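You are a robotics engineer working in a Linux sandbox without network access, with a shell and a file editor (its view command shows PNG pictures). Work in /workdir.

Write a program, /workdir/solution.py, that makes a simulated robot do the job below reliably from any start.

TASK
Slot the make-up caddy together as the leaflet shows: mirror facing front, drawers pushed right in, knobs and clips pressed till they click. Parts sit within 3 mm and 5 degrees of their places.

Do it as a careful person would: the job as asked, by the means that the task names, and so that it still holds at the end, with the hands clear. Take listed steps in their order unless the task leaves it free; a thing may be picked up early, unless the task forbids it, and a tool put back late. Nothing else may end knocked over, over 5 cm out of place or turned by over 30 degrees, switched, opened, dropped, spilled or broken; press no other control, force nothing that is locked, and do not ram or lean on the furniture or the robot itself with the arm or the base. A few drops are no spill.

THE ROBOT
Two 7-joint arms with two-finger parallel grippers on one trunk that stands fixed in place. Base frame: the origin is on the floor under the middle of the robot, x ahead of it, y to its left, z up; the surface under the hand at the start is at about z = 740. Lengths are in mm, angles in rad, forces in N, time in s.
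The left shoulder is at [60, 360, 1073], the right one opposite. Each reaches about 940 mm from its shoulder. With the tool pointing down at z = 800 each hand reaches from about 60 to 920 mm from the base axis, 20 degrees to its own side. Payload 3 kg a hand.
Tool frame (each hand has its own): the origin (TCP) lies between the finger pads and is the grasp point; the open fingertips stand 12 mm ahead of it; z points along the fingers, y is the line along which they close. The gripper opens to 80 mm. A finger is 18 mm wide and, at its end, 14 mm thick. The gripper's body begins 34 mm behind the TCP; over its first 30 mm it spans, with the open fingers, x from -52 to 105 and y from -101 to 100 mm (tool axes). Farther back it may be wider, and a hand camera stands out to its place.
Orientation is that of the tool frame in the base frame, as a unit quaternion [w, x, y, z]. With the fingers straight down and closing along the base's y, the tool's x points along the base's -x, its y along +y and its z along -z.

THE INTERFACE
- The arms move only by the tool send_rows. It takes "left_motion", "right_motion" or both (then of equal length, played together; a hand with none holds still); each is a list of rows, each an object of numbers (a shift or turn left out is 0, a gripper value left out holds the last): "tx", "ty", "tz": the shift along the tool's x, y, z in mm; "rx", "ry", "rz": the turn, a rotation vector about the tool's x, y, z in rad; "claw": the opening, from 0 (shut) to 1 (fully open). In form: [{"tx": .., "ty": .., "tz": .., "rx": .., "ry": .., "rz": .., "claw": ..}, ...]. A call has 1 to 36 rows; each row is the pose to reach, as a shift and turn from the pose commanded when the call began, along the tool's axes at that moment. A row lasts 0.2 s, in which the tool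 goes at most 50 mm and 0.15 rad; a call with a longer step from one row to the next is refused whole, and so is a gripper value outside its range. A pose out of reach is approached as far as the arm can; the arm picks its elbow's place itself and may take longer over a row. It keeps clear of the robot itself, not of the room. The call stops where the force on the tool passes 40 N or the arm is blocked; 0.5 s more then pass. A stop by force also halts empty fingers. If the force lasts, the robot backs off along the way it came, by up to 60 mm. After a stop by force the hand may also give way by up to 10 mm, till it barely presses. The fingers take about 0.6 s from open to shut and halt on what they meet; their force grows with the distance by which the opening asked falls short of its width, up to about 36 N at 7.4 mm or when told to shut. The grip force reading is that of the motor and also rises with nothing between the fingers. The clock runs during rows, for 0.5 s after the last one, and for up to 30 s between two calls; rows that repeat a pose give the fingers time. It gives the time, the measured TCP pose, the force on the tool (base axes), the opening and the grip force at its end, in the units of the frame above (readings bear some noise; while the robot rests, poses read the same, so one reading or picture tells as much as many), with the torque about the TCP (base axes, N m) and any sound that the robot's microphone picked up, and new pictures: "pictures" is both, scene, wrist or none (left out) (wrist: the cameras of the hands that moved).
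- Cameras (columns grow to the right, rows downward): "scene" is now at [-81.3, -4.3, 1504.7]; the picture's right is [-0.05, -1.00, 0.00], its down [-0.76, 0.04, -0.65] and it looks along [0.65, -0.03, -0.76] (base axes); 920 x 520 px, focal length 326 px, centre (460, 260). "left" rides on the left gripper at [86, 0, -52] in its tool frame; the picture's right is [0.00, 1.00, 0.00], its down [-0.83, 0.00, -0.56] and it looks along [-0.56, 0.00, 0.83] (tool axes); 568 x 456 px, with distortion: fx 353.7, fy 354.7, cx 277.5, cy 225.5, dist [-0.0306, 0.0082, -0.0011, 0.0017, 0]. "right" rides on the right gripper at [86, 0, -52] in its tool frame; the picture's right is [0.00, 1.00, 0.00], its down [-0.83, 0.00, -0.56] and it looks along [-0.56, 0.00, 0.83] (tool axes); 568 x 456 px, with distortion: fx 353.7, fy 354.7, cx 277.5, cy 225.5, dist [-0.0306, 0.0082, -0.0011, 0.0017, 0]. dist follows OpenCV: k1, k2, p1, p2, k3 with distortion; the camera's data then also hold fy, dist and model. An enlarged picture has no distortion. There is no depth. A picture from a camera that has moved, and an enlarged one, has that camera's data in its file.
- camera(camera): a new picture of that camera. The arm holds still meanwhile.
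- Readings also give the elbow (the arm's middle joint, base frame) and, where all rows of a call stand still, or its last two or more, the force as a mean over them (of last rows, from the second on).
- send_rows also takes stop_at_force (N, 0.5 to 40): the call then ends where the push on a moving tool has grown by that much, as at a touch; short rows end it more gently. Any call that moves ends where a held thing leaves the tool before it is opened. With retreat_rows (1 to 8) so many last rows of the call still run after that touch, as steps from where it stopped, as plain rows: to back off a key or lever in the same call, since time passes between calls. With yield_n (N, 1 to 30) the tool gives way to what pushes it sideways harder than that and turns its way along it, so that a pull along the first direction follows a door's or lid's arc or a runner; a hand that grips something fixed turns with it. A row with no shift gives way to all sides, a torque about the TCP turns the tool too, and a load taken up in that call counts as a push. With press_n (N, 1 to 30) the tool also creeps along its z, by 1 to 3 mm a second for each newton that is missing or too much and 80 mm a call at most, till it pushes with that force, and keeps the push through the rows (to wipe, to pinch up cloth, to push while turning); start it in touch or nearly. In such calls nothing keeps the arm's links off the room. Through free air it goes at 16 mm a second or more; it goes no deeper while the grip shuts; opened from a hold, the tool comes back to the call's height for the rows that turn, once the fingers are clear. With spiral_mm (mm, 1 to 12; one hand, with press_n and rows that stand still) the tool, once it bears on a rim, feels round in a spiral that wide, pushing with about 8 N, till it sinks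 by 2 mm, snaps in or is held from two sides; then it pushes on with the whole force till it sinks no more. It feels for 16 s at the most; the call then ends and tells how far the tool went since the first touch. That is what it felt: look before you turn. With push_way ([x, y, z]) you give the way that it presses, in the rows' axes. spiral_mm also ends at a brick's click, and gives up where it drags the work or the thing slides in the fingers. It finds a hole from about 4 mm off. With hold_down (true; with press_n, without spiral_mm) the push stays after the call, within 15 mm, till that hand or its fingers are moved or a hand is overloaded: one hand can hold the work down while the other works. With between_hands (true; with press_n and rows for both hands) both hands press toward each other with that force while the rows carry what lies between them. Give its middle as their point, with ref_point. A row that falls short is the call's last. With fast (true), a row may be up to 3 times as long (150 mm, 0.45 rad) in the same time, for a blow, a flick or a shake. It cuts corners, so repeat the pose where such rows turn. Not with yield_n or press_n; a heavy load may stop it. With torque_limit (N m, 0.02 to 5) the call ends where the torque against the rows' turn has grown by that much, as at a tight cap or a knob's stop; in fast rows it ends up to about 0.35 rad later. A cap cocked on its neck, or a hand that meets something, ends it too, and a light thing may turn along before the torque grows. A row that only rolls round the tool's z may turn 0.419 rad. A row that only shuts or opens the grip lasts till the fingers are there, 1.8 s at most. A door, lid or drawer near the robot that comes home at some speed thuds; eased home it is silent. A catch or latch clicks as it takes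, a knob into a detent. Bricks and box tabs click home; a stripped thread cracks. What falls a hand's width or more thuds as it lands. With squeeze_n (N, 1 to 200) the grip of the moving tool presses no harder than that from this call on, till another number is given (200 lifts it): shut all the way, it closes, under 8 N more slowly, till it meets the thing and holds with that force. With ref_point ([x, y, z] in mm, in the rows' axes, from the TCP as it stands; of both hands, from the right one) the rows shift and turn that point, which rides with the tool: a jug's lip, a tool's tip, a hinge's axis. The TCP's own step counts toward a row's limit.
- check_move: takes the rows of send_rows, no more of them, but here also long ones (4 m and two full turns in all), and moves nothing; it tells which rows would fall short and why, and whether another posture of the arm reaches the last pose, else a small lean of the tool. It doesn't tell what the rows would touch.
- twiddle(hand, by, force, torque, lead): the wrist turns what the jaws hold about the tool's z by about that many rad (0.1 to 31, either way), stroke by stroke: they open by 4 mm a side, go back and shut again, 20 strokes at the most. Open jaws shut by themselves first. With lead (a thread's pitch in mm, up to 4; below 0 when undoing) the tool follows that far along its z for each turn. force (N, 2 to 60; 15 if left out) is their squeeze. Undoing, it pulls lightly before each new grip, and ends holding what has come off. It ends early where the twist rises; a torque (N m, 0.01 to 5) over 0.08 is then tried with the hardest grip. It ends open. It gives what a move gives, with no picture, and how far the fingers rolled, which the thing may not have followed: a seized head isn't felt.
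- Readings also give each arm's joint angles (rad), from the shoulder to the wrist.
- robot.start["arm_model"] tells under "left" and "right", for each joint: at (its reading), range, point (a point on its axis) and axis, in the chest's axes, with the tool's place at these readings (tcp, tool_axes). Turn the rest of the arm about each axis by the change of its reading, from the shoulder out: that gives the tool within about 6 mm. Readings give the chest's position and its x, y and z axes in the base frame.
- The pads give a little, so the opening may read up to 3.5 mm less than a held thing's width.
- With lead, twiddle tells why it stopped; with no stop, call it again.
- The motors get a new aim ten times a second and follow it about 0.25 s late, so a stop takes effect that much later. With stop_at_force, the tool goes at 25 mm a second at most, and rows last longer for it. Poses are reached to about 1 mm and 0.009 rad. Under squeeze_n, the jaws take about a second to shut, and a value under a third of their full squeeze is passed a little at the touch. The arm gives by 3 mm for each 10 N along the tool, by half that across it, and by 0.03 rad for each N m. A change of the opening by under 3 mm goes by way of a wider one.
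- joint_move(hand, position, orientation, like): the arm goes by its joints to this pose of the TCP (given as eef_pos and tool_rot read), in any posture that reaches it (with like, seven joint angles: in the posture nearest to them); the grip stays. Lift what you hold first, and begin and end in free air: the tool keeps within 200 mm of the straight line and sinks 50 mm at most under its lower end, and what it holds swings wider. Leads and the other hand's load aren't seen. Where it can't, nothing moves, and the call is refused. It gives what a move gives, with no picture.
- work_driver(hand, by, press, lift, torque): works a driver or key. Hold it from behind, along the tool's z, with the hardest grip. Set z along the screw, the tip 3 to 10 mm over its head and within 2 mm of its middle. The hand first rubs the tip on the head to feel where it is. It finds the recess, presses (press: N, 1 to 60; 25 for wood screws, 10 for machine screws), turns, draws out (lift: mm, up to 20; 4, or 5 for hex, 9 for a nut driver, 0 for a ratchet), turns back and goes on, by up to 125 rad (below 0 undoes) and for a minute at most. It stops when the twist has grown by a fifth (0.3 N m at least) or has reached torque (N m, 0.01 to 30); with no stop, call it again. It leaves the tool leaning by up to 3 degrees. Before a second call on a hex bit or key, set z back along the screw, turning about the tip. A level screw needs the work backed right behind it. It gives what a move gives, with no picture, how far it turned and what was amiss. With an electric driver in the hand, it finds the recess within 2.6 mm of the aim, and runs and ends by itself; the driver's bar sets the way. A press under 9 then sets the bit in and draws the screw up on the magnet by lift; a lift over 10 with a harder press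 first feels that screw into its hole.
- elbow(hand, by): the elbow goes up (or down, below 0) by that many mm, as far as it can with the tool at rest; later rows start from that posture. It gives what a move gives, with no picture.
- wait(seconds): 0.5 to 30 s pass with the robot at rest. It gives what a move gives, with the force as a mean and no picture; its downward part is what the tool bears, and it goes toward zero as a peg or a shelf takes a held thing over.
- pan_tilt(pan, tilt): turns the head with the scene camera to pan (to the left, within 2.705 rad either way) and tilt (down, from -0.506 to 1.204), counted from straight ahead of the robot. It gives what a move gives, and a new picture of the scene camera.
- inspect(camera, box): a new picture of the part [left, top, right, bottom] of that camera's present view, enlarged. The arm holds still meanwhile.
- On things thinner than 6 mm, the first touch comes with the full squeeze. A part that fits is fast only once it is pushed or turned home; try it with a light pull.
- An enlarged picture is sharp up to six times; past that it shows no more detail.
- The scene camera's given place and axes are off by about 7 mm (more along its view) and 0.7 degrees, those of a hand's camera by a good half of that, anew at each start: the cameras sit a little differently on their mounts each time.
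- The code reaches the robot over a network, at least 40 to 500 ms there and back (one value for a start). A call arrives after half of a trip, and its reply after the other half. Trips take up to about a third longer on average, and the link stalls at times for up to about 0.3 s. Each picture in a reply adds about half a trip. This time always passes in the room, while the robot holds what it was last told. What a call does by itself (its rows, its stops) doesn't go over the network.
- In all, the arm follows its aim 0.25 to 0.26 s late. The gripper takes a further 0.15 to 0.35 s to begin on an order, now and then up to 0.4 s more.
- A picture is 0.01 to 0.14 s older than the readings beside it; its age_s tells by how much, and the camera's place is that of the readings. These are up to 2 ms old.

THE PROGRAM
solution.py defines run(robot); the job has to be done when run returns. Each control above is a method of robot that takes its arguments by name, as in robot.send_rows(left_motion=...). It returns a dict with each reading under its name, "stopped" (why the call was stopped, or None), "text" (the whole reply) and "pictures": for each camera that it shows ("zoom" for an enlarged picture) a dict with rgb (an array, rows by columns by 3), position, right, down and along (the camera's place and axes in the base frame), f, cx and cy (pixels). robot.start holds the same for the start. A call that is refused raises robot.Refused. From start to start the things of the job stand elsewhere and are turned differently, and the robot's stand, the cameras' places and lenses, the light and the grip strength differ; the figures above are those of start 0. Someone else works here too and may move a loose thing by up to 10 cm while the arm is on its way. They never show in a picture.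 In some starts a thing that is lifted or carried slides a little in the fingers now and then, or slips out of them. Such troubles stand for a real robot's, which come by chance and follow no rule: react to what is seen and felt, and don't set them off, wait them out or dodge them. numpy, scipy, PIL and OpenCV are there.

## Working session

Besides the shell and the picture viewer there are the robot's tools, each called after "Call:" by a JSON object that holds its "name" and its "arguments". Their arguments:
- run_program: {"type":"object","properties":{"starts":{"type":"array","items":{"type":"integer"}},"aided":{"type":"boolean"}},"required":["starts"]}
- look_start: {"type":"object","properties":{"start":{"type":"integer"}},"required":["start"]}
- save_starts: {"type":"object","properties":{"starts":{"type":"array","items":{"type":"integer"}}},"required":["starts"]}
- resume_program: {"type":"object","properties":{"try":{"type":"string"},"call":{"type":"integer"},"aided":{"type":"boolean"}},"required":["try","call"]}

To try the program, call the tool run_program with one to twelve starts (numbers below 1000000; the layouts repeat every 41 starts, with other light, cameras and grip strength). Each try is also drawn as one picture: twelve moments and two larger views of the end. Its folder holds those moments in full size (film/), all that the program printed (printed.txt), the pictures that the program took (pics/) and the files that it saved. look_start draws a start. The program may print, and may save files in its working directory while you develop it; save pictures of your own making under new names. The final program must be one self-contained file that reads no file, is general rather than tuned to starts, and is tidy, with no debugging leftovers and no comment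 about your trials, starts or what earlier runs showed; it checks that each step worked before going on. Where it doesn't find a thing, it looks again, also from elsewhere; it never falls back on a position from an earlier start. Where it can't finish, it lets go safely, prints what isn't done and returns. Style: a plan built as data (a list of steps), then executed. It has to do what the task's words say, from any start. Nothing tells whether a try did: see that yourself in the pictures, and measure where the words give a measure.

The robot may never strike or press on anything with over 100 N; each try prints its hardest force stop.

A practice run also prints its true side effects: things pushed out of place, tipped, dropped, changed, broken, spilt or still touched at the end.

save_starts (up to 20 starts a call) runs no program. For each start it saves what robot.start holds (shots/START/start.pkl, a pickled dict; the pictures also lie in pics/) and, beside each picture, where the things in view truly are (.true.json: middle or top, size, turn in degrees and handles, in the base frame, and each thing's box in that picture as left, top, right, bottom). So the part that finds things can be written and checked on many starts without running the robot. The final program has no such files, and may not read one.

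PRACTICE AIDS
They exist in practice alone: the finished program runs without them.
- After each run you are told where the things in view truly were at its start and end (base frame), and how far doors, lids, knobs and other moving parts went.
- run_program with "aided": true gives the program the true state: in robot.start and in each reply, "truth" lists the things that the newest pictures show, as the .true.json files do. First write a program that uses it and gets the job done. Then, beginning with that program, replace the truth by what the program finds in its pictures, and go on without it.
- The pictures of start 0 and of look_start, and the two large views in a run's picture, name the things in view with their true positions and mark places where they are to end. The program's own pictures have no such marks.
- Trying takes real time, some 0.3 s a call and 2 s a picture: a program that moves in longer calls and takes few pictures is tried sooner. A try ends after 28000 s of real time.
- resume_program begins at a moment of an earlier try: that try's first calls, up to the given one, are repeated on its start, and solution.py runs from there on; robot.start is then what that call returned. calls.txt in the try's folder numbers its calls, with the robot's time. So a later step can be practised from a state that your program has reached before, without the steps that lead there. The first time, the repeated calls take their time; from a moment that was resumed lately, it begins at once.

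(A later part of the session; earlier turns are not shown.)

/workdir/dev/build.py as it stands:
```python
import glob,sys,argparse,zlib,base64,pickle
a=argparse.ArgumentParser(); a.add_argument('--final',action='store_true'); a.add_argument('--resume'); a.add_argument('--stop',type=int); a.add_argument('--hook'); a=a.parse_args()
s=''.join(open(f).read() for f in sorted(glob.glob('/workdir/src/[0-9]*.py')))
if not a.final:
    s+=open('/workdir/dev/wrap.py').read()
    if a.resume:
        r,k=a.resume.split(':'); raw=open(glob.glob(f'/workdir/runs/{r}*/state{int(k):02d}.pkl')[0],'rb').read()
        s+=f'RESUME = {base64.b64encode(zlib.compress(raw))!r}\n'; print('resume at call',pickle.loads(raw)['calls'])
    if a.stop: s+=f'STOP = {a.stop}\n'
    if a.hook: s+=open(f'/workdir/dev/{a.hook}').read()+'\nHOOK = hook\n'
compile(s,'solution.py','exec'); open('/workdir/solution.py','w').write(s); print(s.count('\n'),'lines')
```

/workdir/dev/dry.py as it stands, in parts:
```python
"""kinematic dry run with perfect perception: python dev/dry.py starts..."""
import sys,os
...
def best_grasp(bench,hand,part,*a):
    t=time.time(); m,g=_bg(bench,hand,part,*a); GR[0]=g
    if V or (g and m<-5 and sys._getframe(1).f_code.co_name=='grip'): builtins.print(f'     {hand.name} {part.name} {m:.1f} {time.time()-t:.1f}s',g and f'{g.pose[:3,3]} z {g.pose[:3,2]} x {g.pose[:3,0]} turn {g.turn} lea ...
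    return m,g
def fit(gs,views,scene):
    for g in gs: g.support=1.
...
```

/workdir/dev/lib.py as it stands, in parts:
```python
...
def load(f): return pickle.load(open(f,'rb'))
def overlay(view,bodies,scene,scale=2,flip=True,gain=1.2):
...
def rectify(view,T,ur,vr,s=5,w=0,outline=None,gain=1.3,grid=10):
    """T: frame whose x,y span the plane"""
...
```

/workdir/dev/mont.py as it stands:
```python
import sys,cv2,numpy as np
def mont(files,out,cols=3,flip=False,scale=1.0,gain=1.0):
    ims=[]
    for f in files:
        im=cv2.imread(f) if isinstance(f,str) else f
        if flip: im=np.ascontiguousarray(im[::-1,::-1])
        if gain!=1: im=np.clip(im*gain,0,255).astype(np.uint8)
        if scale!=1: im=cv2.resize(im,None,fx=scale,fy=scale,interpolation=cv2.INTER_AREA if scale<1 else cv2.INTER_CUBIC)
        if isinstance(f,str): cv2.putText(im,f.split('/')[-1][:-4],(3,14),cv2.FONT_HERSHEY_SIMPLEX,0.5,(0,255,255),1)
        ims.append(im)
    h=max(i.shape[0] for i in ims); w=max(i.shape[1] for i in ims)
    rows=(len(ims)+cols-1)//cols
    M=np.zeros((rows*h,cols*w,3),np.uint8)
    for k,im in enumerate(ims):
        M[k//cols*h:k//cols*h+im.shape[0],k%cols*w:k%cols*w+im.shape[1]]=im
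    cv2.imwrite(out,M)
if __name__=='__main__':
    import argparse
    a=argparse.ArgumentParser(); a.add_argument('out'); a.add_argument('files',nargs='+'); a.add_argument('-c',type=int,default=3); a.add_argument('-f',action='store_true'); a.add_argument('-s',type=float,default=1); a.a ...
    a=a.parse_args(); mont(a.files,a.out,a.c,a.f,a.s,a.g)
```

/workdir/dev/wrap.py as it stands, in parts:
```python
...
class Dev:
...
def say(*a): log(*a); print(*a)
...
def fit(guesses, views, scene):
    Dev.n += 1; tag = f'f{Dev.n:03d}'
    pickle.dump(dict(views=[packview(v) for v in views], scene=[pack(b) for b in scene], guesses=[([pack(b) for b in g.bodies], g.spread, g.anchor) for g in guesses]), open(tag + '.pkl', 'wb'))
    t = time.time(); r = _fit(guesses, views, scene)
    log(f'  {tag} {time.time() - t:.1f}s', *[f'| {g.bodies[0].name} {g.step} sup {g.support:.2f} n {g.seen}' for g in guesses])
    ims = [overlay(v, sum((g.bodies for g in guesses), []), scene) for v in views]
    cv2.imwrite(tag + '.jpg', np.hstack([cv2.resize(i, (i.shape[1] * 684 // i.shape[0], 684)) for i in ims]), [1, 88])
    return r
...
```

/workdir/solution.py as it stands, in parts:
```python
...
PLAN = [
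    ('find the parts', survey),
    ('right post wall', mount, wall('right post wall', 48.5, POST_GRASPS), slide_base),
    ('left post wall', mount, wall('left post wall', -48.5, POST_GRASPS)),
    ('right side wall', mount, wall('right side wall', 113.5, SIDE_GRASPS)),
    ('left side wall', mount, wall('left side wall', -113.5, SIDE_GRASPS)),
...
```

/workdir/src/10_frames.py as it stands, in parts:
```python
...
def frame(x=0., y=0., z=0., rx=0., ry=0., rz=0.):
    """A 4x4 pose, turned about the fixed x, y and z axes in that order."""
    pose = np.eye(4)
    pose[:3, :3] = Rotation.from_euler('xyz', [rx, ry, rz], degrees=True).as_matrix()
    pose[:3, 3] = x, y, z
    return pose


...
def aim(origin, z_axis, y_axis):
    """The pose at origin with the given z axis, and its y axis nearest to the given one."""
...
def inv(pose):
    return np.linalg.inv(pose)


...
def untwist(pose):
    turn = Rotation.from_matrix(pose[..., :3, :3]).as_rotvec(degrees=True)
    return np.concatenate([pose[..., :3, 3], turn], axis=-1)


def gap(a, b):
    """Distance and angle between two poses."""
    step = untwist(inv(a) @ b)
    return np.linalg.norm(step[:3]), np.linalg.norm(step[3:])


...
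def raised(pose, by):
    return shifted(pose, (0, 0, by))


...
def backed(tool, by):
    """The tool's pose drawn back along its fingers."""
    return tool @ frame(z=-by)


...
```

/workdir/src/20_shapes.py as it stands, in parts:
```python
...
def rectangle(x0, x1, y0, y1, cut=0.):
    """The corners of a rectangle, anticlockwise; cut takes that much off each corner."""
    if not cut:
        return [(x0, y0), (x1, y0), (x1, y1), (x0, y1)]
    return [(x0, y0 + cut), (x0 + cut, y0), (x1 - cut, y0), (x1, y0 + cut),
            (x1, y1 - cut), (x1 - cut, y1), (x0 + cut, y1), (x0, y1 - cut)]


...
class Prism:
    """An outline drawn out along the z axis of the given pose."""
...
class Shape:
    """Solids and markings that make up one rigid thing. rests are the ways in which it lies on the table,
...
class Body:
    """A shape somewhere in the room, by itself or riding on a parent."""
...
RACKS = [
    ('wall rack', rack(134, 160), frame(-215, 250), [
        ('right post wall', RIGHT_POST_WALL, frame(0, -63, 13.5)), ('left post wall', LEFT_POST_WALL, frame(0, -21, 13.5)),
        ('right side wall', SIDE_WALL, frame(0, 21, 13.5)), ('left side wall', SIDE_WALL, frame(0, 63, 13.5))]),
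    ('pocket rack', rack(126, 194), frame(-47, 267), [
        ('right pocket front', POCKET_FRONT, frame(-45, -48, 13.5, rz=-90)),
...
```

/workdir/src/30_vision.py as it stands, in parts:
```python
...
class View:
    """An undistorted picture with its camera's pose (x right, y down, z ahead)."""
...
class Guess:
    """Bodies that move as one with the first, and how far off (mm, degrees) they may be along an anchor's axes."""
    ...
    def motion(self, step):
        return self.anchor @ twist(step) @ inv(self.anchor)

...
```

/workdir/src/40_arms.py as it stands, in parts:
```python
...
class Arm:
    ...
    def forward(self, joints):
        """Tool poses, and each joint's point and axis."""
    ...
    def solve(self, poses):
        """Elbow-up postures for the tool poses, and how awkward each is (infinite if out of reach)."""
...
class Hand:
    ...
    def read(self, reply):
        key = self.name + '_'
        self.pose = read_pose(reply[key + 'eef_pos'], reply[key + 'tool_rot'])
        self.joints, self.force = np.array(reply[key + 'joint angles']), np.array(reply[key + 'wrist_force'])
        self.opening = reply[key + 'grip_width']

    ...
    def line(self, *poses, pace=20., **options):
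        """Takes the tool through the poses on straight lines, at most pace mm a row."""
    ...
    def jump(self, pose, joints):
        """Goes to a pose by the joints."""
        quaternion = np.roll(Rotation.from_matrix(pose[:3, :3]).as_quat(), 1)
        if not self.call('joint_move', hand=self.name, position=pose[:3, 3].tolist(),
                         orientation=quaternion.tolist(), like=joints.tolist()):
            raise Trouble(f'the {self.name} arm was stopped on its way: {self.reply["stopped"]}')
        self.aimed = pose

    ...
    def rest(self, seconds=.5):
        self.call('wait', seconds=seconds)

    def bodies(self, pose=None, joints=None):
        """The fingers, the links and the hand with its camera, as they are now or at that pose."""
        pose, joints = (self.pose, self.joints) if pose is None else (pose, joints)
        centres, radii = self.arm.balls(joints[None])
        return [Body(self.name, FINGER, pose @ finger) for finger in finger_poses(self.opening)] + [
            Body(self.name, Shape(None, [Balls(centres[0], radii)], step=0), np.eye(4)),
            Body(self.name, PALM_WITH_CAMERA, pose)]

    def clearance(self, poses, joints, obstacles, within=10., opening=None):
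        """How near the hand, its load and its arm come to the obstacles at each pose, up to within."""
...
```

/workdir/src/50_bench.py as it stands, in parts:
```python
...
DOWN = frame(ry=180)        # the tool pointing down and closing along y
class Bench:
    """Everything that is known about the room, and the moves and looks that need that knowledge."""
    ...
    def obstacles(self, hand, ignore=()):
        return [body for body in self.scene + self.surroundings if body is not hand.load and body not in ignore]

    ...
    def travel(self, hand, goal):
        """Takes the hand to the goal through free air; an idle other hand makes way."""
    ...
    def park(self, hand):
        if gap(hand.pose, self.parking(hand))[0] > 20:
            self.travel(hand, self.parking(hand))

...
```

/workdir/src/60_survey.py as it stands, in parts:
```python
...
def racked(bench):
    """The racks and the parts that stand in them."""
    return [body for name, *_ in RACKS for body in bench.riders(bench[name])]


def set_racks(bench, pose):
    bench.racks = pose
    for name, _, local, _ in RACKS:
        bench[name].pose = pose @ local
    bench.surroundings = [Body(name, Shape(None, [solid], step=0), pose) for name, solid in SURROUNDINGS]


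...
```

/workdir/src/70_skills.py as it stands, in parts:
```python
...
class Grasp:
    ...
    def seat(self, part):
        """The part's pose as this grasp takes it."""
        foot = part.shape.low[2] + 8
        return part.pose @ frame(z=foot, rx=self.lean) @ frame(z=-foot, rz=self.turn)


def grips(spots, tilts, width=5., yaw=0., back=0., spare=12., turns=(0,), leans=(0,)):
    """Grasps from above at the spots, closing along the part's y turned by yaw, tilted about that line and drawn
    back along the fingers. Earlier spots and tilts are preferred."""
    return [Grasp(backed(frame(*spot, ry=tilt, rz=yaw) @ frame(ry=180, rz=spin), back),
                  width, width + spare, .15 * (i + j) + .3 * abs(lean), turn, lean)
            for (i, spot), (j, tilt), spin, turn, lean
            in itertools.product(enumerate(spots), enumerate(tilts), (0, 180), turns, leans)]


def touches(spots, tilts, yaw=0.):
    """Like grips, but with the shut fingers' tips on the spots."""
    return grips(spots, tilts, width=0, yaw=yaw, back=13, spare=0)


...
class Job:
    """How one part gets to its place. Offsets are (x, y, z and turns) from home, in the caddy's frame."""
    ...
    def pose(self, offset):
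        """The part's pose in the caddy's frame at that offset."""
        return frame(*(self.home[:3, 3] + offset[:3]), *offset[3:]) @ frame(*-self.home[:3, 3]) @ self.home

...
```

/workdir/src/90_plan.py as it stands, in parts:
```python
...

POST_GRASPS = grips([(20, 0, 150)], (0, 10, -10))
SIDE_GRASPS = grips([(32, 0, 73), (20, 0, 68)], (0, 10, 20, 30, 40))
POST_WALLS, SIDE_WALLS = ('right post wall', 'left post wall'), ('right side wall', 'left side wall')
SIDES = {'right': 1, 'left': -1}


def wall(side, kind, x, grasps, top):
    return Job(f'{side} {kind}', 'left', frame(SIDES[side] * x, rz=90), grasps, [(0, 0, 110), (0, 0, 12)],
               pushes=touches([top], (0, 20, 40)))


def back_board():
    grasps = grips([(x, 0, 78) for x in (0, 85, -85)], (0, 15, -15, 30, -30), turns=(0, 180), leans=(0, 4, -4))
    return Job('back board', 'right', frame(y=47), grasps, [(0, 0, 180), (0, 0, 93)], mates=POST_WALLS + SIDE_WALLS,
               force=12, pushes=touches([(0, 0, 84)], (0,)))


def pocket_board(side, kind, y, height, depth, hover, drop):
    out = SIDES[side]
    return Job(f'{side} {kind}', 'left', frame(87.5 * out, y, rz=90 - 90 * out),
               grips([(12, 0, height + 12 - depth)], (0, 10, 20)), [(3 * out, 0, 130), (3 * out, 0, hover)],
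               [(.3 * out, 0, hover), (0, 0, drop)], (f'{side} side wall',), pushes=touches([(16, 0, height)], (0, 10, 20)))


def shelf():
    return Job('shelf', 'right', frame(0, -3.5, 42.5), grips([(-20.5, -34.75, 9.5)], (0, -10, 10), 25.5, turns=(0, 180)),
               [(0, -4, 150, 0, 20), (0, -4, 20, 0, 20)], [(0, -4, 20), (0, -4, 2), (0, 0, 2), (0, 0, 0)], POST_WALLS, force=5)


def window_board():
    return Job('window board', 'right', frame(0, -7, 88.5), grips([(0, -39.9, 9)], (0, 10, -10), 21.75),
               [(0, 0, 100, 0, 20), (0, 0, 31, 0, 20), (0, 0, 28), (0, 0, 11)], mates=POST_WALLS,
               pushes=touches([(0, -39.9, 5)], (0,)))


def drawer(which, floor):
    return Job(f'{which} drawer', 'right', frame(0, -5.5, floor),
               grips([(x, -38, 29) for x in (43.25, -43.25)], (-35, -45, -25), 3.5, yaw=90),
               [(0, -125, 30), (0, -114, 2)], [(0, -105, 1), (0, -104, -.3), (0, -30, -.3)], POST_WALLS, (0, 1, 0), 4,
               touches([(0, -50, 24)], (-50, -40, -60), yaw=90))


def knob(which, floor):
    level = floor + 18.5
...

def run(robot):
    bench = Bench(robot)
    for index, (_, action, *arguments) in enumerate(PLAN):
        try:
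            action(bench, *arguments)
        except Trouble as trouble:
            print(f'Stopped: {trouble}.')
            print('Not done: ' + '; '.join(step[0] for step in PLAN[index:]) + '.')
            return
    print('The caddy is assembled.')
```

```bash
cd /workdir; python - <<'E'
p='dev/dry.py'; s=open(p).read()
s=s.replace("    return m,g\n","""    if (not g or m<-4.5) and W and sys._getframe(1).f_code.co_name!='turn_caddy' and '<' not in sys._getframe(1).f_code.co_name: why(bench,hand,part,*a)
    return m,g
W='-w' in sys.argv
def why(bench,hand,part,grasps,later,along=()):
    out=[]
    for g in grasps[:200]:
        poses=np.array([backed(g.seat(part)@g.pose,d) for d in(45,20,0)]+[p@g.pose for p in later]+[backed(later[-1]@g.pose,30)])
        q,aw=hand.arm.solve(poses); bad=[]
        for b in bench.obstacles(hand,[part]):
            c=hand.clearance(poses,q,[b],5,g.opening)
            if c.min()<2.5: bad.append((round(c.min(),1),b.name,int(c.argmin())))
        out.append((np.isinf(aw).sum()*3-min([b[0] for b in bad]+[3]),f'        {g.pose[:3,3]} z {g.pose[:3,2]} x {g.pose[:3,0]} t{g.turn} l{g.lean} inf {np.flatnonzero(np.isinf(aw))} '+' '.join(f'{n}@{k}:{c:.1f}' for c,n,k in sorted(bad)[:4])))
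    builtins.print('      why',part.name); [builtins.print(o[1]) for o in sorted(out)[:4]]
""")
s=s.replace("GAP=12\n","""GAP=12
for st in PLAN:
    if st[1] is mount: st[2].force=.01
_mis=misplacement; FIRST=set()
def misplacement(bench,hand,part):
    if (part.name,R) not in FIRST and '-p' in sys.argv and [st for st in PLAN if st[0]==part.name][0][2].pushes and 'drawer' not in part.name: FIRST.add((part.name,R)); part.local=raised(part.home,3)
    return _mis(bench,hand,part)
""")
open(p,'w').write(s)
E
python dev/dry.py 0 -w -p 2>&1 | cut -c1-200
```

```text
== start 0
      why left post wall
        [ -5.55   0.   100.72] z [-0.34  0.   -0.94] x [-0.94  0.    0.34] t0 l0 inf [] right post wall@4:-1.5
        [ -5.55  -0.   100.72] z [-0.34  0.   -0.94] x [ 0.94 -0.   -0.34] t0 l0 inf [] right post wall@4:-1.5
        [-1.64  0.   98.46] z [-0.64  0.   -0.77] x [-0.77  0.    0.64] t0 l0 inf [] right post wall@4:-1.5
        [-1.64 -0.   98.46] z [-0.64  0.   -0.77] x [ 0.77 -0.   -0.64] t0 l0 inf [] right post wall@4:-1.5
   TROUBLE left post wall : there is no room to push on the left post wall
      why back board
        [ 0. -0. 97.] z [-0.  0. -1.] x [ 1. -0. -0.] t0 l0 inf [] left post wall@2:0.2
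        [-0.  0. 97.] z [ 0.  0. -1.] x [-1.  0. -0.] t0 l0 inf [] right post wall@2:0.2
   TROUBLE back board : there is no room to push on the back board
     left right pocket front -5.6 0.2s [12.  0. 48.] z [ 0.  0. -1.] x [-1.  0. -0.] turn 0 lean 0
      why right pocket front
        [12.  0. 48.] z [ 0.  0. -1.] x [-1.  0. -0.] t0 l0 inf [] right side wall@6:1.0 back board@6:1.5
        [12.  0. 48.] z [-0.17  0.   -0.98] x [-0.98  0.    0.17] t0 l0 inf [] back board@6:-1.1 right side wall@6:-0.5
        [12.  0. 48.] z [-0.  0. -1.] x [ 1. -0. -0.] t0 l0 inf [] right post wall@6:-1.5 right side wall@6:1.0 back board@6:1.5
        [12.  0. 48.] z [-0.34  0.   -0.94] x [-0.94  0.    0.34] t0 l0 inf [] back board@6:-2.5 right side wall@6:-1.5
      why right pocket front
        [16.  0. 57.] z [ 0.  0. -1.] x [-1.  0. -0.] t0 l0 inf [] right side wall@4:-1.5
        [16. -0. 57.] z [-0.  0. -1.] x [ 1. -0. -0.] t0 l0 inf [] right side wall@4:-1.5
        [18.26  0.   56.8 ] z [-0.17  0.   -0.98] x [-0.98  0.    0.17] t0 l0 inf [] right side wall@4:-2.3
        [18.26 -0.   56.8 ] z [-0.17  0.   -0.98] x [ 0.98 -0.   -0.17] t0 l0 inf [] right side wall@4:-2.3
   TROUBLE right pocket front : there is no room to push on the right pocket front
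     left left pocket front -6.0 0.1s [12.  0. 48.] z [ 0.  0. -1.] x [-1.  0. -0.] turn 0 lean 0
      why left pocket front
        [12.  0. 48.] z [ 0.  0. -1.] x [-1.  0. -0.] t0 l0 inf [] left side wall@6:1.0 back board@6:1.5
        [12.  0. 48.] z [-0.17  0.   -0.98] x [-0.98  0.    0.17] t0 l0 inf [] back board@6:-1.1 left side wall@6:-0.5
        [12.  0. 48.] z [-0.17  0.   -0.98] x [ 0.98 -0.   -0.17] t0 l0 inf [] cup@2:-1.2 back board@6:-1.1 left side wall@6:-0.5
        [12.  0. 48.] z [-0.  0. -1.] x [ 1. -0. -0.] t0 l0 inf [] left post wall@6:-1.5 left side wall@6:1.0 back board@6:1.5
      why left pocket front
        [16.  0. 57.] z [ 0.  0. -1.] x [-1.  0. -0.] t0 l0 inf [] left side wall@4:-1.5
        [16. -0. 57.] z [-0.  0. -1.] x [ 1. -0. -0.] t0 l0 inf [] left side wall@4:-1.5
        [18.26  0.   56.8 ] z [-0.17  0.   -0.98] x [-0.98  0.    0.17] t0 l0 inf [] left side wall@4:-2.3
        [18.26 -0.   56.8 ] z [-0.17  0.   -0.98] x [ 0.98 -0.   -0.17] t0 l0 inf [] left side wall@4:-2.3
   TROUBLE left pocket front : there is no room to push on the left pocket front
      why right divider
        [12.  0. 62.] z [ 0.  0. -1.] x [-1.  0. -0.] t0 l0 inf [] right post wall@6:-1.5 right side wall@6:1.0
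        [12.  0. 62.] z [-0.  0. -1.] x [ 1. -0. -0.] t0 l0 inf [] right post wall@8:-1.5 right side wall@6:1.0
        [12.  0. 62.] z [-0.17  0.   -0.98] x [-0.98  0.    0.17] t0 l0 inf [] right side wall@6:-2.0 right post wall@6:-1.3
        [12.  0. 62.] z [-0.34  0.   -0.94] x [-0.94  0.    0.34] t0 l0 inf [] right side wall@6:-2.3 right post wall@6:-1.8
   TROUBLE right divider : there is no room to grip the right divider
      why left divider
        [12.  0. 62.] z [ 0.  0. -1.] x [-1.  0. -0.] t0 l0 inf [] left post wall@6:-1.5 left side wall@6:1.0
        [12.  0. 62.] z [-0.  0. -1.] x [ 1. -0. -0.] t0 l0 inf [] left post wall@6:-1.5 left side wall@6:1.0
        [12.  0. 62.] z [-0.17  0.   -0.98] x [ 0.98 -0.   -0.17] t0 l0 inf [] left side wall@6:-2.0 cup@2:0.2
        [12.  0. 62.] z [-0.17  0.   -0.98] x [-0.98  0.    0.17] t0 l0 inf [] left side wall@6:-2.0 left post wall@6:-1.3
   TROUBLE left divider : there is no room to grip the left divider
      why shelf
        [-20.5  -34.75   9.5 ] z [-0.17  0.   -0.98] x [ 0.98 -0.   -0.17] t0 l0 inf [] right post wall@4:-1.7 back board@8:-1.2
        [-20.5  -34.75   9.5 ] z [-0.17  0.   -0.98] x [-0.98  0.    0.17] t0 l0 inf [] right post wall@4:-1.7 back board@8:-1.2
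        [-20.5  -34.75   9.5 ] z [ 0.  0. -1.] x [-1.  0. -0.] t0 l0 inf [] left post wall@8:-2.4 right post wall@4:0.1 back board@8:2.0
        [-20.5  -34.75   9.5 ] z [ 0.17  0.   -0.98] x [ 0.98 -0.    0.17] t0 l0 inf [] left post wall@8:-2.4 back board@8:-1.2
   TROUBLE shelf : there is no room to grip the shelf
   ! lower drawer : right hand touches lower drawer -1.8
   ! upper drawer : right hand touches upper drawer -1.5
      why mirror
        [ 0.  0. 65.] z [ 0.  0. -1.] x [-1.  0. -0.] t0 l4 inf [] leaflet@2:-1.2
        [ 0.  0. 65.] z [-0.  0. -1.] x [ 1. -0. -0.] t0 l4 inf [] leaflet@2:-1.2
        [ 0.  0. 65.] z [ 0.26  0.   -0.97] x [ 0.97 -0.    0.26] t0 l4 inf [] leaflet@2:-4.9
        [ 0.  0. 65.] z [ 0.26  0.   -0.97] x [-0.97  0.   -0.26] t0 l4 inf [] leaflet@2:-4.9
   TROUBLE mirror : there is no room to grip the mirror
      why right clip
        [-0.   0.  25.7] z [ 0.  0. -1.] x [-1.  0. -0.] t0 l0 inf [] mirror@4:-1.0
        [ 0.  -0.  25.7] z [-0.  0. -1.] x [ 1. -0. -0.] t0 l0 inf [0 1 2 3 4 5] mirror@2:-1.0
   TROUBLE right clip : there is no room to push on the right clip
      why left clip
        [ 0.    1.94 13.24] z [-0.   -0.26 -0.97] x [ 0.    0.97 -0.26] t0 l0 inf [] table@2:0.1
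        [ 0.    1.94 13.24] z [-0.   -0.26 -0.97] x [-0.   -0.97  0.26] t0 l0 inf [] table@2:0.1
        [-0.   -1.94 13.24] z [ 0.    0.26 -0.97] x [-0.   -0.97 -0.26] t180 l0 inf [] table@2:0.1
        [-0.   -1.94 13.24] z [ 0.    0.26 -0.97] x [0.   0.97 0.26] t180 l0 inf [] table@2:0.1
   TROUBLE left clip : there is no room to grip the left clip
      why cup
        [ 0.  0. 99.] z [ 0.42  0.   -0.91] x [ 0.91 -0.    0.42] t0 l0 inf [] mirror@5:0.3 back board@5:1.5
        [ 0.  0. 99.] z [ 0.42  0.   -0.91] x [ 0.91 -0.    0.42] t180 l0 inf [] mirror@5:0.3 back board@5:1.5
        [ 0.  0. 99.] z [ 0.09  0.   -1.  ] x [ 1.   -0.    0.09] t0 l0 inf [] mirror@5:-1.8
        [ 0.  0. 99.] z [ 0.09  0.   -1.  ] x [ 1.   -0.    0.09] t180 l0 inf [] mirror@5:-1.8
   TROUBLE cup : there is no room to grip the cup
   site [450. -20.   0.] calls 342 62s
```

```bash
cd /workdir; cat > dev/t7.py <<'E'
exec(open('/workdir/dev/lib.py').read())
ims=[]
for n in (0,1,3,20,5,12):
    st=load(f'shots/{n}/start.pkl'); t=json.load(open(f'shots/{n}/pics/000_scene.true.json')); t=t['things'] if isinstance(t,dict) else t
    bb=[x for x in t if x['name']=='long back board'][0]['centre']
    p=st['pictures']['scene']; v=View(p,aim(p['position'],p['along'],p['down']))
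    T=frame(bb[0],bb[1],740)@aim((22,0,0),(-260,0,149),(149,0,260))
    ims.append(rectify(v,T,(-900,400),(-60,330),s=.6,grid=100))
    print(n,[(x['name'],x['centre'],x['size'],x['tilt']) for x in t if 'lea' in x['name'] or 'sheet' in x['name']])
cv2.imwrite('/tmp/a.png',np.vstack([np.hstack(ims[i:i+2]) for i in (0,2,4)]))
E
python dev/t7.py
```

```text
0 []
1 []
3 []
20 []
5 []
12 []
```

View /tmp/a.png

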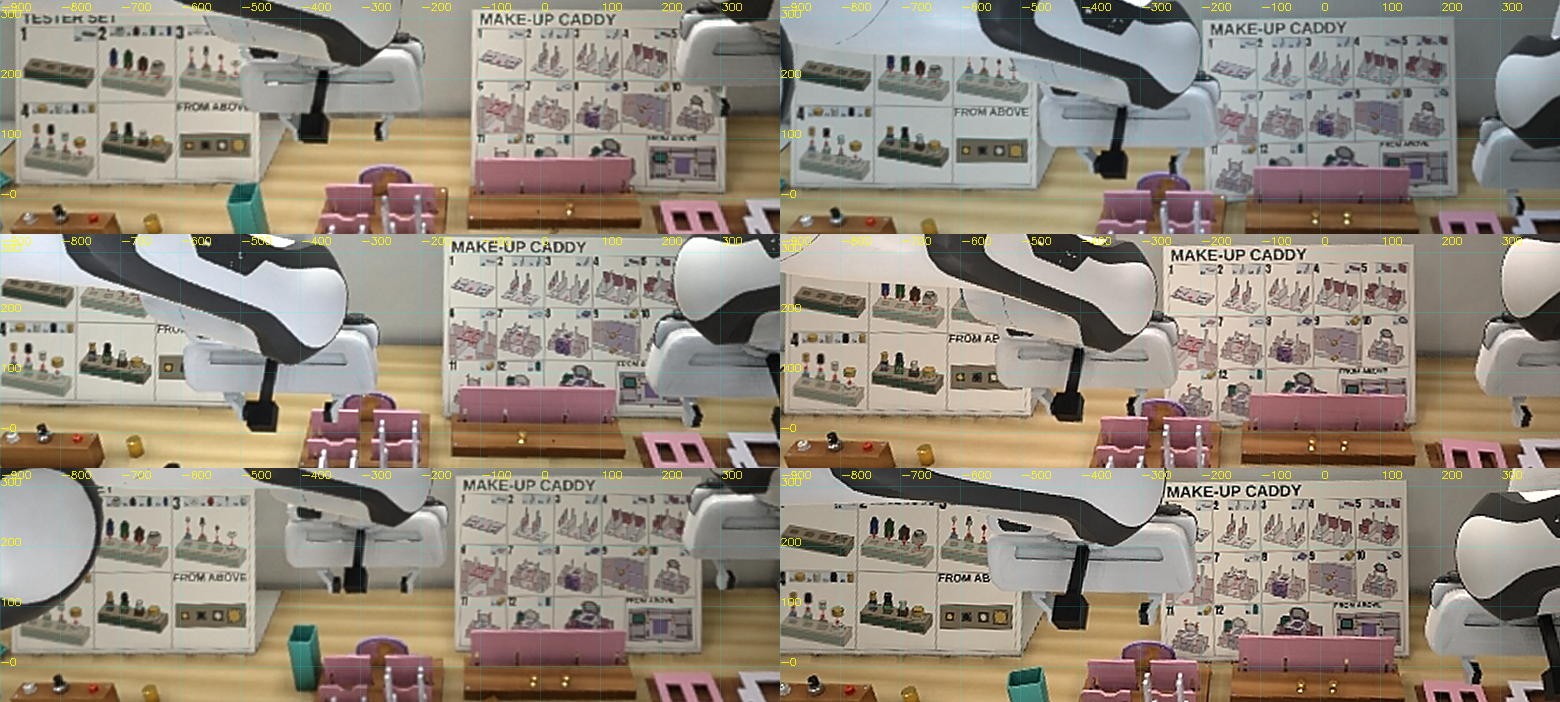

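```bash
cd /workdir; cat > dev/t8.py <<'E'
exec(open('/workdir/dev/lib.py').read())
ims=[]
LEAF=Shape('white',[Prism(rectangle(-205,205,0,300),-3,0,pose=aim((0,0,0),(-.866,0,.5),(.5,0,.866)))],step=10)
for n in range(0,30):
    st=load(f'shots/{n}/start.pkl'); t=json.load(open(f'shots/{n}/pics/000_scene.true.json')); t=t['things'] if isinstance(t,dict) else t
    bb=[x for x in t if x['name']=='long back board'][0]['centre']
    class R: start=st
    b=Bench(R)
    for name,shape,_,parts in RACKS:
        b.things[name]=Body(name,shape); b.things.update({p:Body(p,f,pose,b[name]) for p,f,pose in parts})
    T=frame(bb[0],bb[1],740); set_racks(b,T)
    p=st['pictures']['scene']; v=View(p,aim(p['position'],p['along'],p['down']),b.left.bodies()+b.right.bodies())
    g=Guess(racked(b),(12,12,8,.5,.5,1)); s=fit([g],[v],racked(b))
    v.pose=inv(g.motion(g.step))@v.pose; set_racks(b,T)
    best=None
    for y in (-90,-30,30,90):
        L=Body('l',LEAF,T@frame(25,y)); g=Guess([L],(12,25,.1,.01,.01,2),L.pose); q=fit([g],[v],racked(b))
        if not best or q>best[0]: best=q,L
    q,L=best; print(n,bb[:2],f'{s:.2f} {q:.2f}',untwist(inv(T)@L.pose)[[0,1,5]],L.pose[:2,3])
    if n in(0,1,3,5,12,20): ims.append(overlay(v,[L],racked(b),3)[200:800,1000:2200])
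cv2.imwrite('/tmp/a.png',cv2.resize(np.vstack([np.hstack(ims[i:i+2]) for i in (0,2,4)]),None,fx=.6,fy=.6,interpolation=cv2.INTER_AREA))
E
python dev/t8.py
```

```text
0 [793.0, -75.0] 0.75 0.92 [ 33.46 -70.12  -1.87] [ 826.46 -145.12]
1 [843.0, -75.0] 0.79 0.94 [ 34.1  -12.52   2.97] [877.1  -87.52]
2 [793.0, -125.0] 0.80 0.99 [  35.91 -117.04   -0.8 ] [ 828.91 -242.04]
3 [793.0, -175.0] 0.85 0.99 [ 39.28 -55.91   1.16] [ 832.28 -230.91]
4 [793.0, -175.0] 0.82 0.89 [ 50.83 107.9   -0.4 ] [843.83 -67.1 ]
5 [793.0, -125.0] 0.77 0.96 [ 57.57 -52.24  -0.96] [ 850.57 -177.24]
6 [793.0, -75.0] 0.81 0.99 [38.75 -1.59 -1.4 ] [831.75 -76.59]
7 [843.0, -75.0] 0.76 0.99 [ 45.13 112.36  -4.56] [888.13  37.36]
8 [793.0, -75.0] 0.79 0.89 [ 43.63 -37.95  -0.68] [ 836.63 -112.95]
9 [793.0, -75.0] 0.82 0.94 [60.89 39.82  0.96] [853.89 -35.18]
10 [793.0, -75.0] 0.81 0.97 [ 37.53 -36.75  -3.17] [ 830.53 -111.75]
11 [793.0, -75.0] 0.82 0.89 [45.68 10.9  -3.72] [838.68 -64.1 ]
12 [793.0, -75.0] 0.84 0.95 [50.48 40.33  3.36] [843.48 -34.67]
13 [793.0, -75.0] 0.80 0.99 [44.23 45.99  5.77] [837.23 -29.01]
14 [793.0, -75.0] 0.78 0.91 [40.4  43.75  3.77] [833.4  -31.25]
15 [793.0, -75.0] 0.81 0.92 [ 34.35 -30.87   1.9 ] [ 827.35 -105.87]
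16 [793.0, -75.0] 0.81 0.92 [51.11 38.17  0.98] [844.11 -36.83]
17 [793.0, -75.0] 0.75 0.90 [ 53.75 -41.91   0.93] [ 846.75 -116.91]
18 [793.0, -75.0] 0.84 0.96 [34.88 44.44 -2.13] [827.88 -30.56]
19 [793.0, -175.0] 0.80 0.93 [ 30.66 -73.11  -1.62] [ 823.66 -248.11]
20 [843.0, -125.0] 0.84 0.93 [38.79 47.49  2.44] [881.79 -77.51]
21 [843.0, -75.0] 0.83 0.95 [ 53.97 -26.19   2.73] [ 896.97 -101.19]
22 [793.0, -125.0] 0.85 1.00 [ 44.25 -19.42   1.75] [ 837.25 -144.42]
23 [793.0, -75.0] 0.78 0.90 [ 29.09 -46.47   0.86] [ 822.09 -121.47]
24 [793.0, -75.0] 0.79 0.96 [35.84 18.67 -3.66] [828.84 -56.33]
25 [793.0, -175.0] 0.83 0.91 [40.19 51.82 -4.55] [ 833.19 -123.18]
26 [793.0, -75.0] 0.84 0.99 [54.31 45.77  3.46] [847.31 -29.23]
27 [793.0, -75.0] 0.80 0.97 [ 50.47 -29.12   3.05] [ 843.47 -104.12]
28 [793.0, -175.0] 0.85 0.94 [41.3  10.09  5.29] [ 834.3  -164.91]
29 [793.0, -175.0] 0.86 0.97 [ 52.04 -85.65   0.72] [ 845.04 -260.65]
```

View /tmp/a.png

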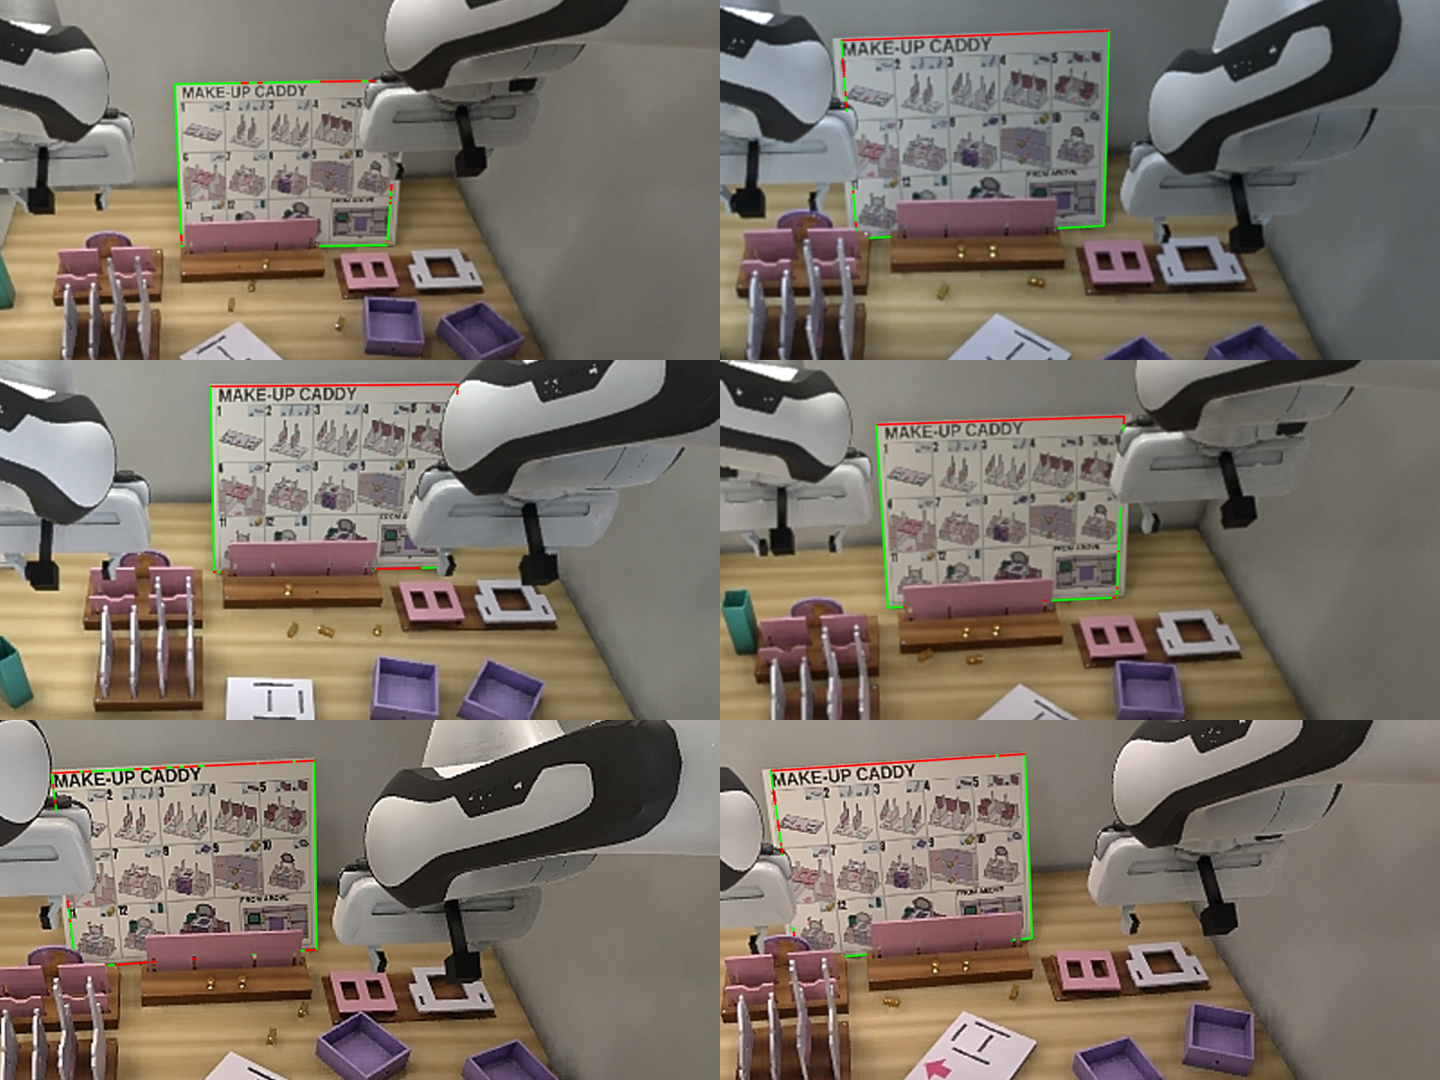

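```bash
cd /workdir; python - <<'E'
p='src/70_skills.py'; s=open(p).read()
s=s.replace("width, width + spare, .15 * (i + j) + .3 * abs(lean), turn, lean)","width, width + spare + 2.5 * abs(lean), .15 * (i + j) + .3 * abs(lean), turn, lean)")
open(p,'w').write(s)
p='src/90_plan.py'; s=open(p).read()
a=s.index("POST_GRASPS ="); b=s.index("def run(")
s=s[:a]+'''SIDES = {'right': 1, 'left': -1}
POST_WALLS, SIDE_WALLS = ('right post wall', 'left post wall'), ('right side wall', 'left side wall')
POST_GRASPS = grips([(20, 0, 150)], (0, 10, -10))
LEANS = (0, 3, -3, 6, -6)


def post_wall_job(side):
    return Job(f'{side} post wall', 'left', frame(48.5 * SIDES[side], rz=90), POST_GRASPS,
               [(0, 0, 110), (0, 0, 12)], pushes=touches([(20, 0, 160.5)], (0,), yaw=90))


def side_wall_job(side):
    return Job(f'{side} side wall', 'left', frame(113.5 * SIDES[side], rz=90),
               grips([(32, 0, 73), (20, 0, 68)], (20, 30, 40)),
               [(0, 0, 110), (0, 0, 12)], pushes=touches([(36, 0, 84)], (30, 40)))


def back_board_job():
    return Job('back board', 'right', frame(y=47),
               grips([(x, 0, 80) for x in (0, 12, -12, 85, -85)], (0, 15, -15, 30, -30), turns=(0, 180), leans=LEANS),
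               [(0, 0, 180), (0, 0, 93)], mates=POST_WALLS + SIDE_WALLS, force=12,
               pushes=touches([(12, 0, 84), (-12, 0, 84)], (0,)))


def pocket_front_job(side):
    out = SIDES[side]
    return Job(f'{side} pocket front', 'left', frame(87.5 * out, -46, rz=90 - 90 * out), grips([(10.5, 0, 48)], (0,)),
               [(3 * out, 0, 110), (3 * out, 0, 55)], [(.3 * out, 0, 55), (0, 0, 4.5)], (f'{side} side wall',),
               pushes=touches([(11, 0, 44)], (0,)))


def divider_job(side):
    out = SIDES[side]
    return Job(f'{side} divider', 'left', frame(87.5 * out, rz=90 - 90 * out), grips([(1.5, 0, 64)], (20,)),
               [(3 * out, 0, 175), (3 * out, 0, 73)], [(.3 * out, 0, 73), (0, 0, 0)], (f'{side} side wall',),
               pushes=touches([(0, 0, 64)], (20,)))


def shelf_job():
    return Job('shelf', 'right', frame(0, -3.5, 42.5), grips([(-20, -34.75, 10)], (0,), 25.5, turns=(0, 180)),
               [(0, -4, 150, 0, 20), (0, -4, 27, 0, 20)], [(0, -4, 25), (0, -4, 2), (0, 0, 2), (0, 0, 0)],
               POST_WALLS, force=5)


def window_board_job():
    return Job('window board', 'right', frame(0, -7, 88.5), grips([(0, -39.9, 9)], (0, 10, -10), 21.75),
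               [(0, 0, 100, 0, 20), (0, 0, 31, 0, 20), (0, 0, 28), (0, 0, 11)], mates=POST_WALLS,
               pushes=touches([(0, -39.9, 5)], (0,)))


def drawer_job(which, floor):
    return Job(f'{which} drawer', 'right', frame(0, -5.5, floor),
               grips([(x, -27, 33) for x in (43.25, -43.25)], (-30, -20, -38), 3.5, yaw=90),
               [(0, -125, 30), (0, -114, 2)], [(0, -105, 1), (0, -104, -.3), (0, -42, -.3)], POST_WALLS, (0, 1, 0), 4,
               touches([(0, -50, 24)], (-50, -40, -60), yaw=90))


def knob_job(which, floor):
    level = floor + 18.5
    return Job(f'{which} knob', 'right', frame(0, -55.5, level, rx=90),
               grips([(0, 0, 11.75)], (45, 55, 35, 70, 85), 14, yaw=90, back=7, turns=range(0, 360, 15)),
               [(0, -40, 0), (0, -14, 0)], mates=(f'{which} drawer',), way=(0, 1, 0), force=20,
               backstop=touches([(0, 2.5, level)], (50, 40, 60), yaw=90), clicks=True)


def mirror_job():
    return Job('mirror', 'left', frame(0, 20, 111.5), grips([(0, 0, 69)], (0, 15, -15), 6, leans=LEANS),
               [(0, 0, 70), (0, 0, 28)], mates=POST_WALLS, force=5, pushes=touches([(0, 0, 74)], (0,)))


def clip_job(side):
    return Job(f'{side} clip', 'right', frame(48.5 * SIDES[side], 20, 150.5, rz=90),
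               grips([(0, 0, 15.5)], (0, 15, -15, 30, -30), 24, yaw=90, turns=(0, 180)),
               [(0, 0, 50), (0, 0, 16)], mates=(f'{side} post wall',), force=20,
               pushes=touches([(0, -4 * SIDES[side], 12.7)], (0,), yaw=90), clicks=True)


def cup_job():
    return Job('cup', 'left', frame(-81, 23.5), grips([(-7, 0, 100.5)], (-25, -35), 38, turns=(0, 180)),
               [(-5, 0, 180), (-3, 0, 95)], force=5)


PLAN = [
    ('find the parts', survey),
    ('right post wall', mount, post_wall_job('right')),
    ('turn the base to the hands', turn_caddy, 'right post wall', POST_GRASPS),
    ('left post wall', mount, post_wall_job('left')),
    ('right side wall', mount, side_wall_job('right')),
    ('left side wall', mount, side_wall_job('left')),
    ('back board', mount, back_board_job()),
    ('right pocket front', mount, pocket_front_job('right')),
    ('left pocket front', mount, pocket_front_job('left')),
    ('right divider', mount, divider_job('right')),
    ('left divider', mount, divider_job('left')),
    ('shelf', mount, shelf_job()),
    ('window board', mount, window_board_job()),
    ('lower drawer', mount, drawer_job('lower', 0)),
    ('upper drawer', mount, drawer_job('upper', 47.5)),
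    ('lower knob', mount, knob_job('lower', 0)),
    ('upper knob', mount, knob_job('upper', 47.5)),
    ('mirror', mount, mirror_job()),
    ('right clip', mount, clip_job('right')),
    ('left clip', mount, clip_job('left')),
    ('cup', mount, cup_job()),
]


'''+s[b:]
open(p,'w').write(s)
E
python dev/dry.py 0 -w -p 2>&1 | cut -c1-200
```

```text
== start 0
      why right divider
        [ 1.5  0.  64. ] z [-0.34  0.   -0.94] x [-0.94  0.    0.34] t0 l0 inf [] right post wall@6:-1.4
        [ 1.5  0.  64. ] z [-0.34  0.   -0.94] x [ 0.94 -0.   -0.34] t0 l0 inf [0 1 2] 
   TROUBLE right divider : there is no room to grip the right divider
      why left divider
        [ 1.5  0.  64. ] z [-0.34  0.   -0.94] x [ 0.94 -0.   -0.34] t0 l0 inf [6 7 8] cup@2:-1.0
        [ 1.5  0.  64. ] z [-0.34  0.   -0.94] x [-0.94  0.    0.34] t0 l0 inf [6 7 8] left post wall@6:-1.4
   TROUBLE left divider : there is no room to grip the left divider
      why shelf
        [-20.   -34.75  10.  ] z [ 0.  0. -1.] x [-1.  0. -0.] t0 l0 inf [] left post wall@8:-1.9 right post wall@4:1.5
        [-20.   -34.75  10.  ] z [-0.  0. -1.] x [ 1. -0. -0.] t0 l0 inf [] left post wall@8:-1.9 right post wall@4:1.5
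        [-20.   -34.75  10.  ] z [ 0.  0. -1.] x [-1.  0. -0.] t180 l0 inf [] leaflet@2:-7.6 left post wall@8:-1.9 right post wall@4:1.5
        [-20.   -34.75  10.  ] z [-0.  0. -1.] x [ 1. -0. -0.] t180 l0 inf [] leaflet@2:-7.6 left post wall@8:-1.9 right post wall@4:1.5
   TROUBLE shelf : there is no room to grip the shelf
   ! lower drawer : right rows infeasible at [ 552.23 -252.34  792.05] jump [0.49 0.14 0.18 0.19 2.66 0.59 2.3 ]
   ! cup : left rows infeasible at [321.85   3.5  909.84] jump [1.5  0.35 1.51 0.05 0.49 0.34 0.31]
   site [450. -20.   0.] calls 465 65s
```

```bash
cd /workdir; cat > dev/h_ik.py <<'E'
def swivel(arm,q,pose,j3):
    q=q.copy()
    for k in range(80):
        tool,points,axes=arm.forward(q[None]); turn=Rotation.from_matrix(pose[:3,:3]@tool[0,:3,:3].T).as_rotvec()
        miss=np.r_[(pose-tool[0])[:3,3]/300,turn,.3*(j3-q[2])]; J=np.vstack([np.c_[np.cross(axes[0],tool[0,:3,3]-points[0])/300,axes[0]].T,[0,0,1,0,0,0,0]])
        d=np.linalg.solve(J.T@J+1e-3*np.eye(7),J.T@miss); q+=d/max(1,abs(d).max()/.2)
    return q
def hook(bench):
    h=bench.left
    P=frame(700,144,1000)@frame(rz=-90)@frame(ry=20)@frame(ry=180,rz=180)
    say('x',P[:3,0],'z',P[:3,2],h.arm.solve(P))
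    for j3 in(-.6,-.3,0,.3,.6): say(j3,swivel(h.arm,h.arm.solve(P)[0][0],P,j3))
    P0=frame(600,144,1020)@DOWN
    bench.travel(h,P0)
    for j3 in (.5,-.5):
        q=swivel(h.arm,h.joints,P0,j3); h.jump(P0,q); say('asked',q,'got',h.joints)
        for d in (-40,0,-40,0):
            h.line(raised(P0,d),pace=10); say(d,h.joints)
        h.line(raised(P0,-40),pace=2); say('slow',h.joints); h.rest(2); say('rest',h.joints)
    q=h.arm.solve(P0)[0][0]; h.jump(P0,q)
    for a in (40,70,85,100,115):
        ok=h.line(P0@frame(rz=-a),pace=15); say('turn',a,ok,h.joints,gap(h.pose,P0@frame(rz=-a)))
    bench.park(h); h=bench.right
    for yaw in (10,25):
        P=frame(540,-290,900)@frame(rz=yaw)@frame(ry=-35)@DOWN@frame(rz=180)
        bench.travel(h,raised(P,60)); say('sing',h.joints)
        for d in (30,0,-30,-60,0,60):
            t=Dev.clock; ok=h.line(raised(P,d),pace=10); say(d,ok,h.joints,np.array(gap(h.pose,raised(P,d))),f'{Dev.clock-t:.1f}s mine',h.arm.solve(raised(P,d))[0][0])
E
python dev/build.py --resume 012:1 --stop 1 --hook h_ik.py
```

```text
resume at call 39
1868 lines
```

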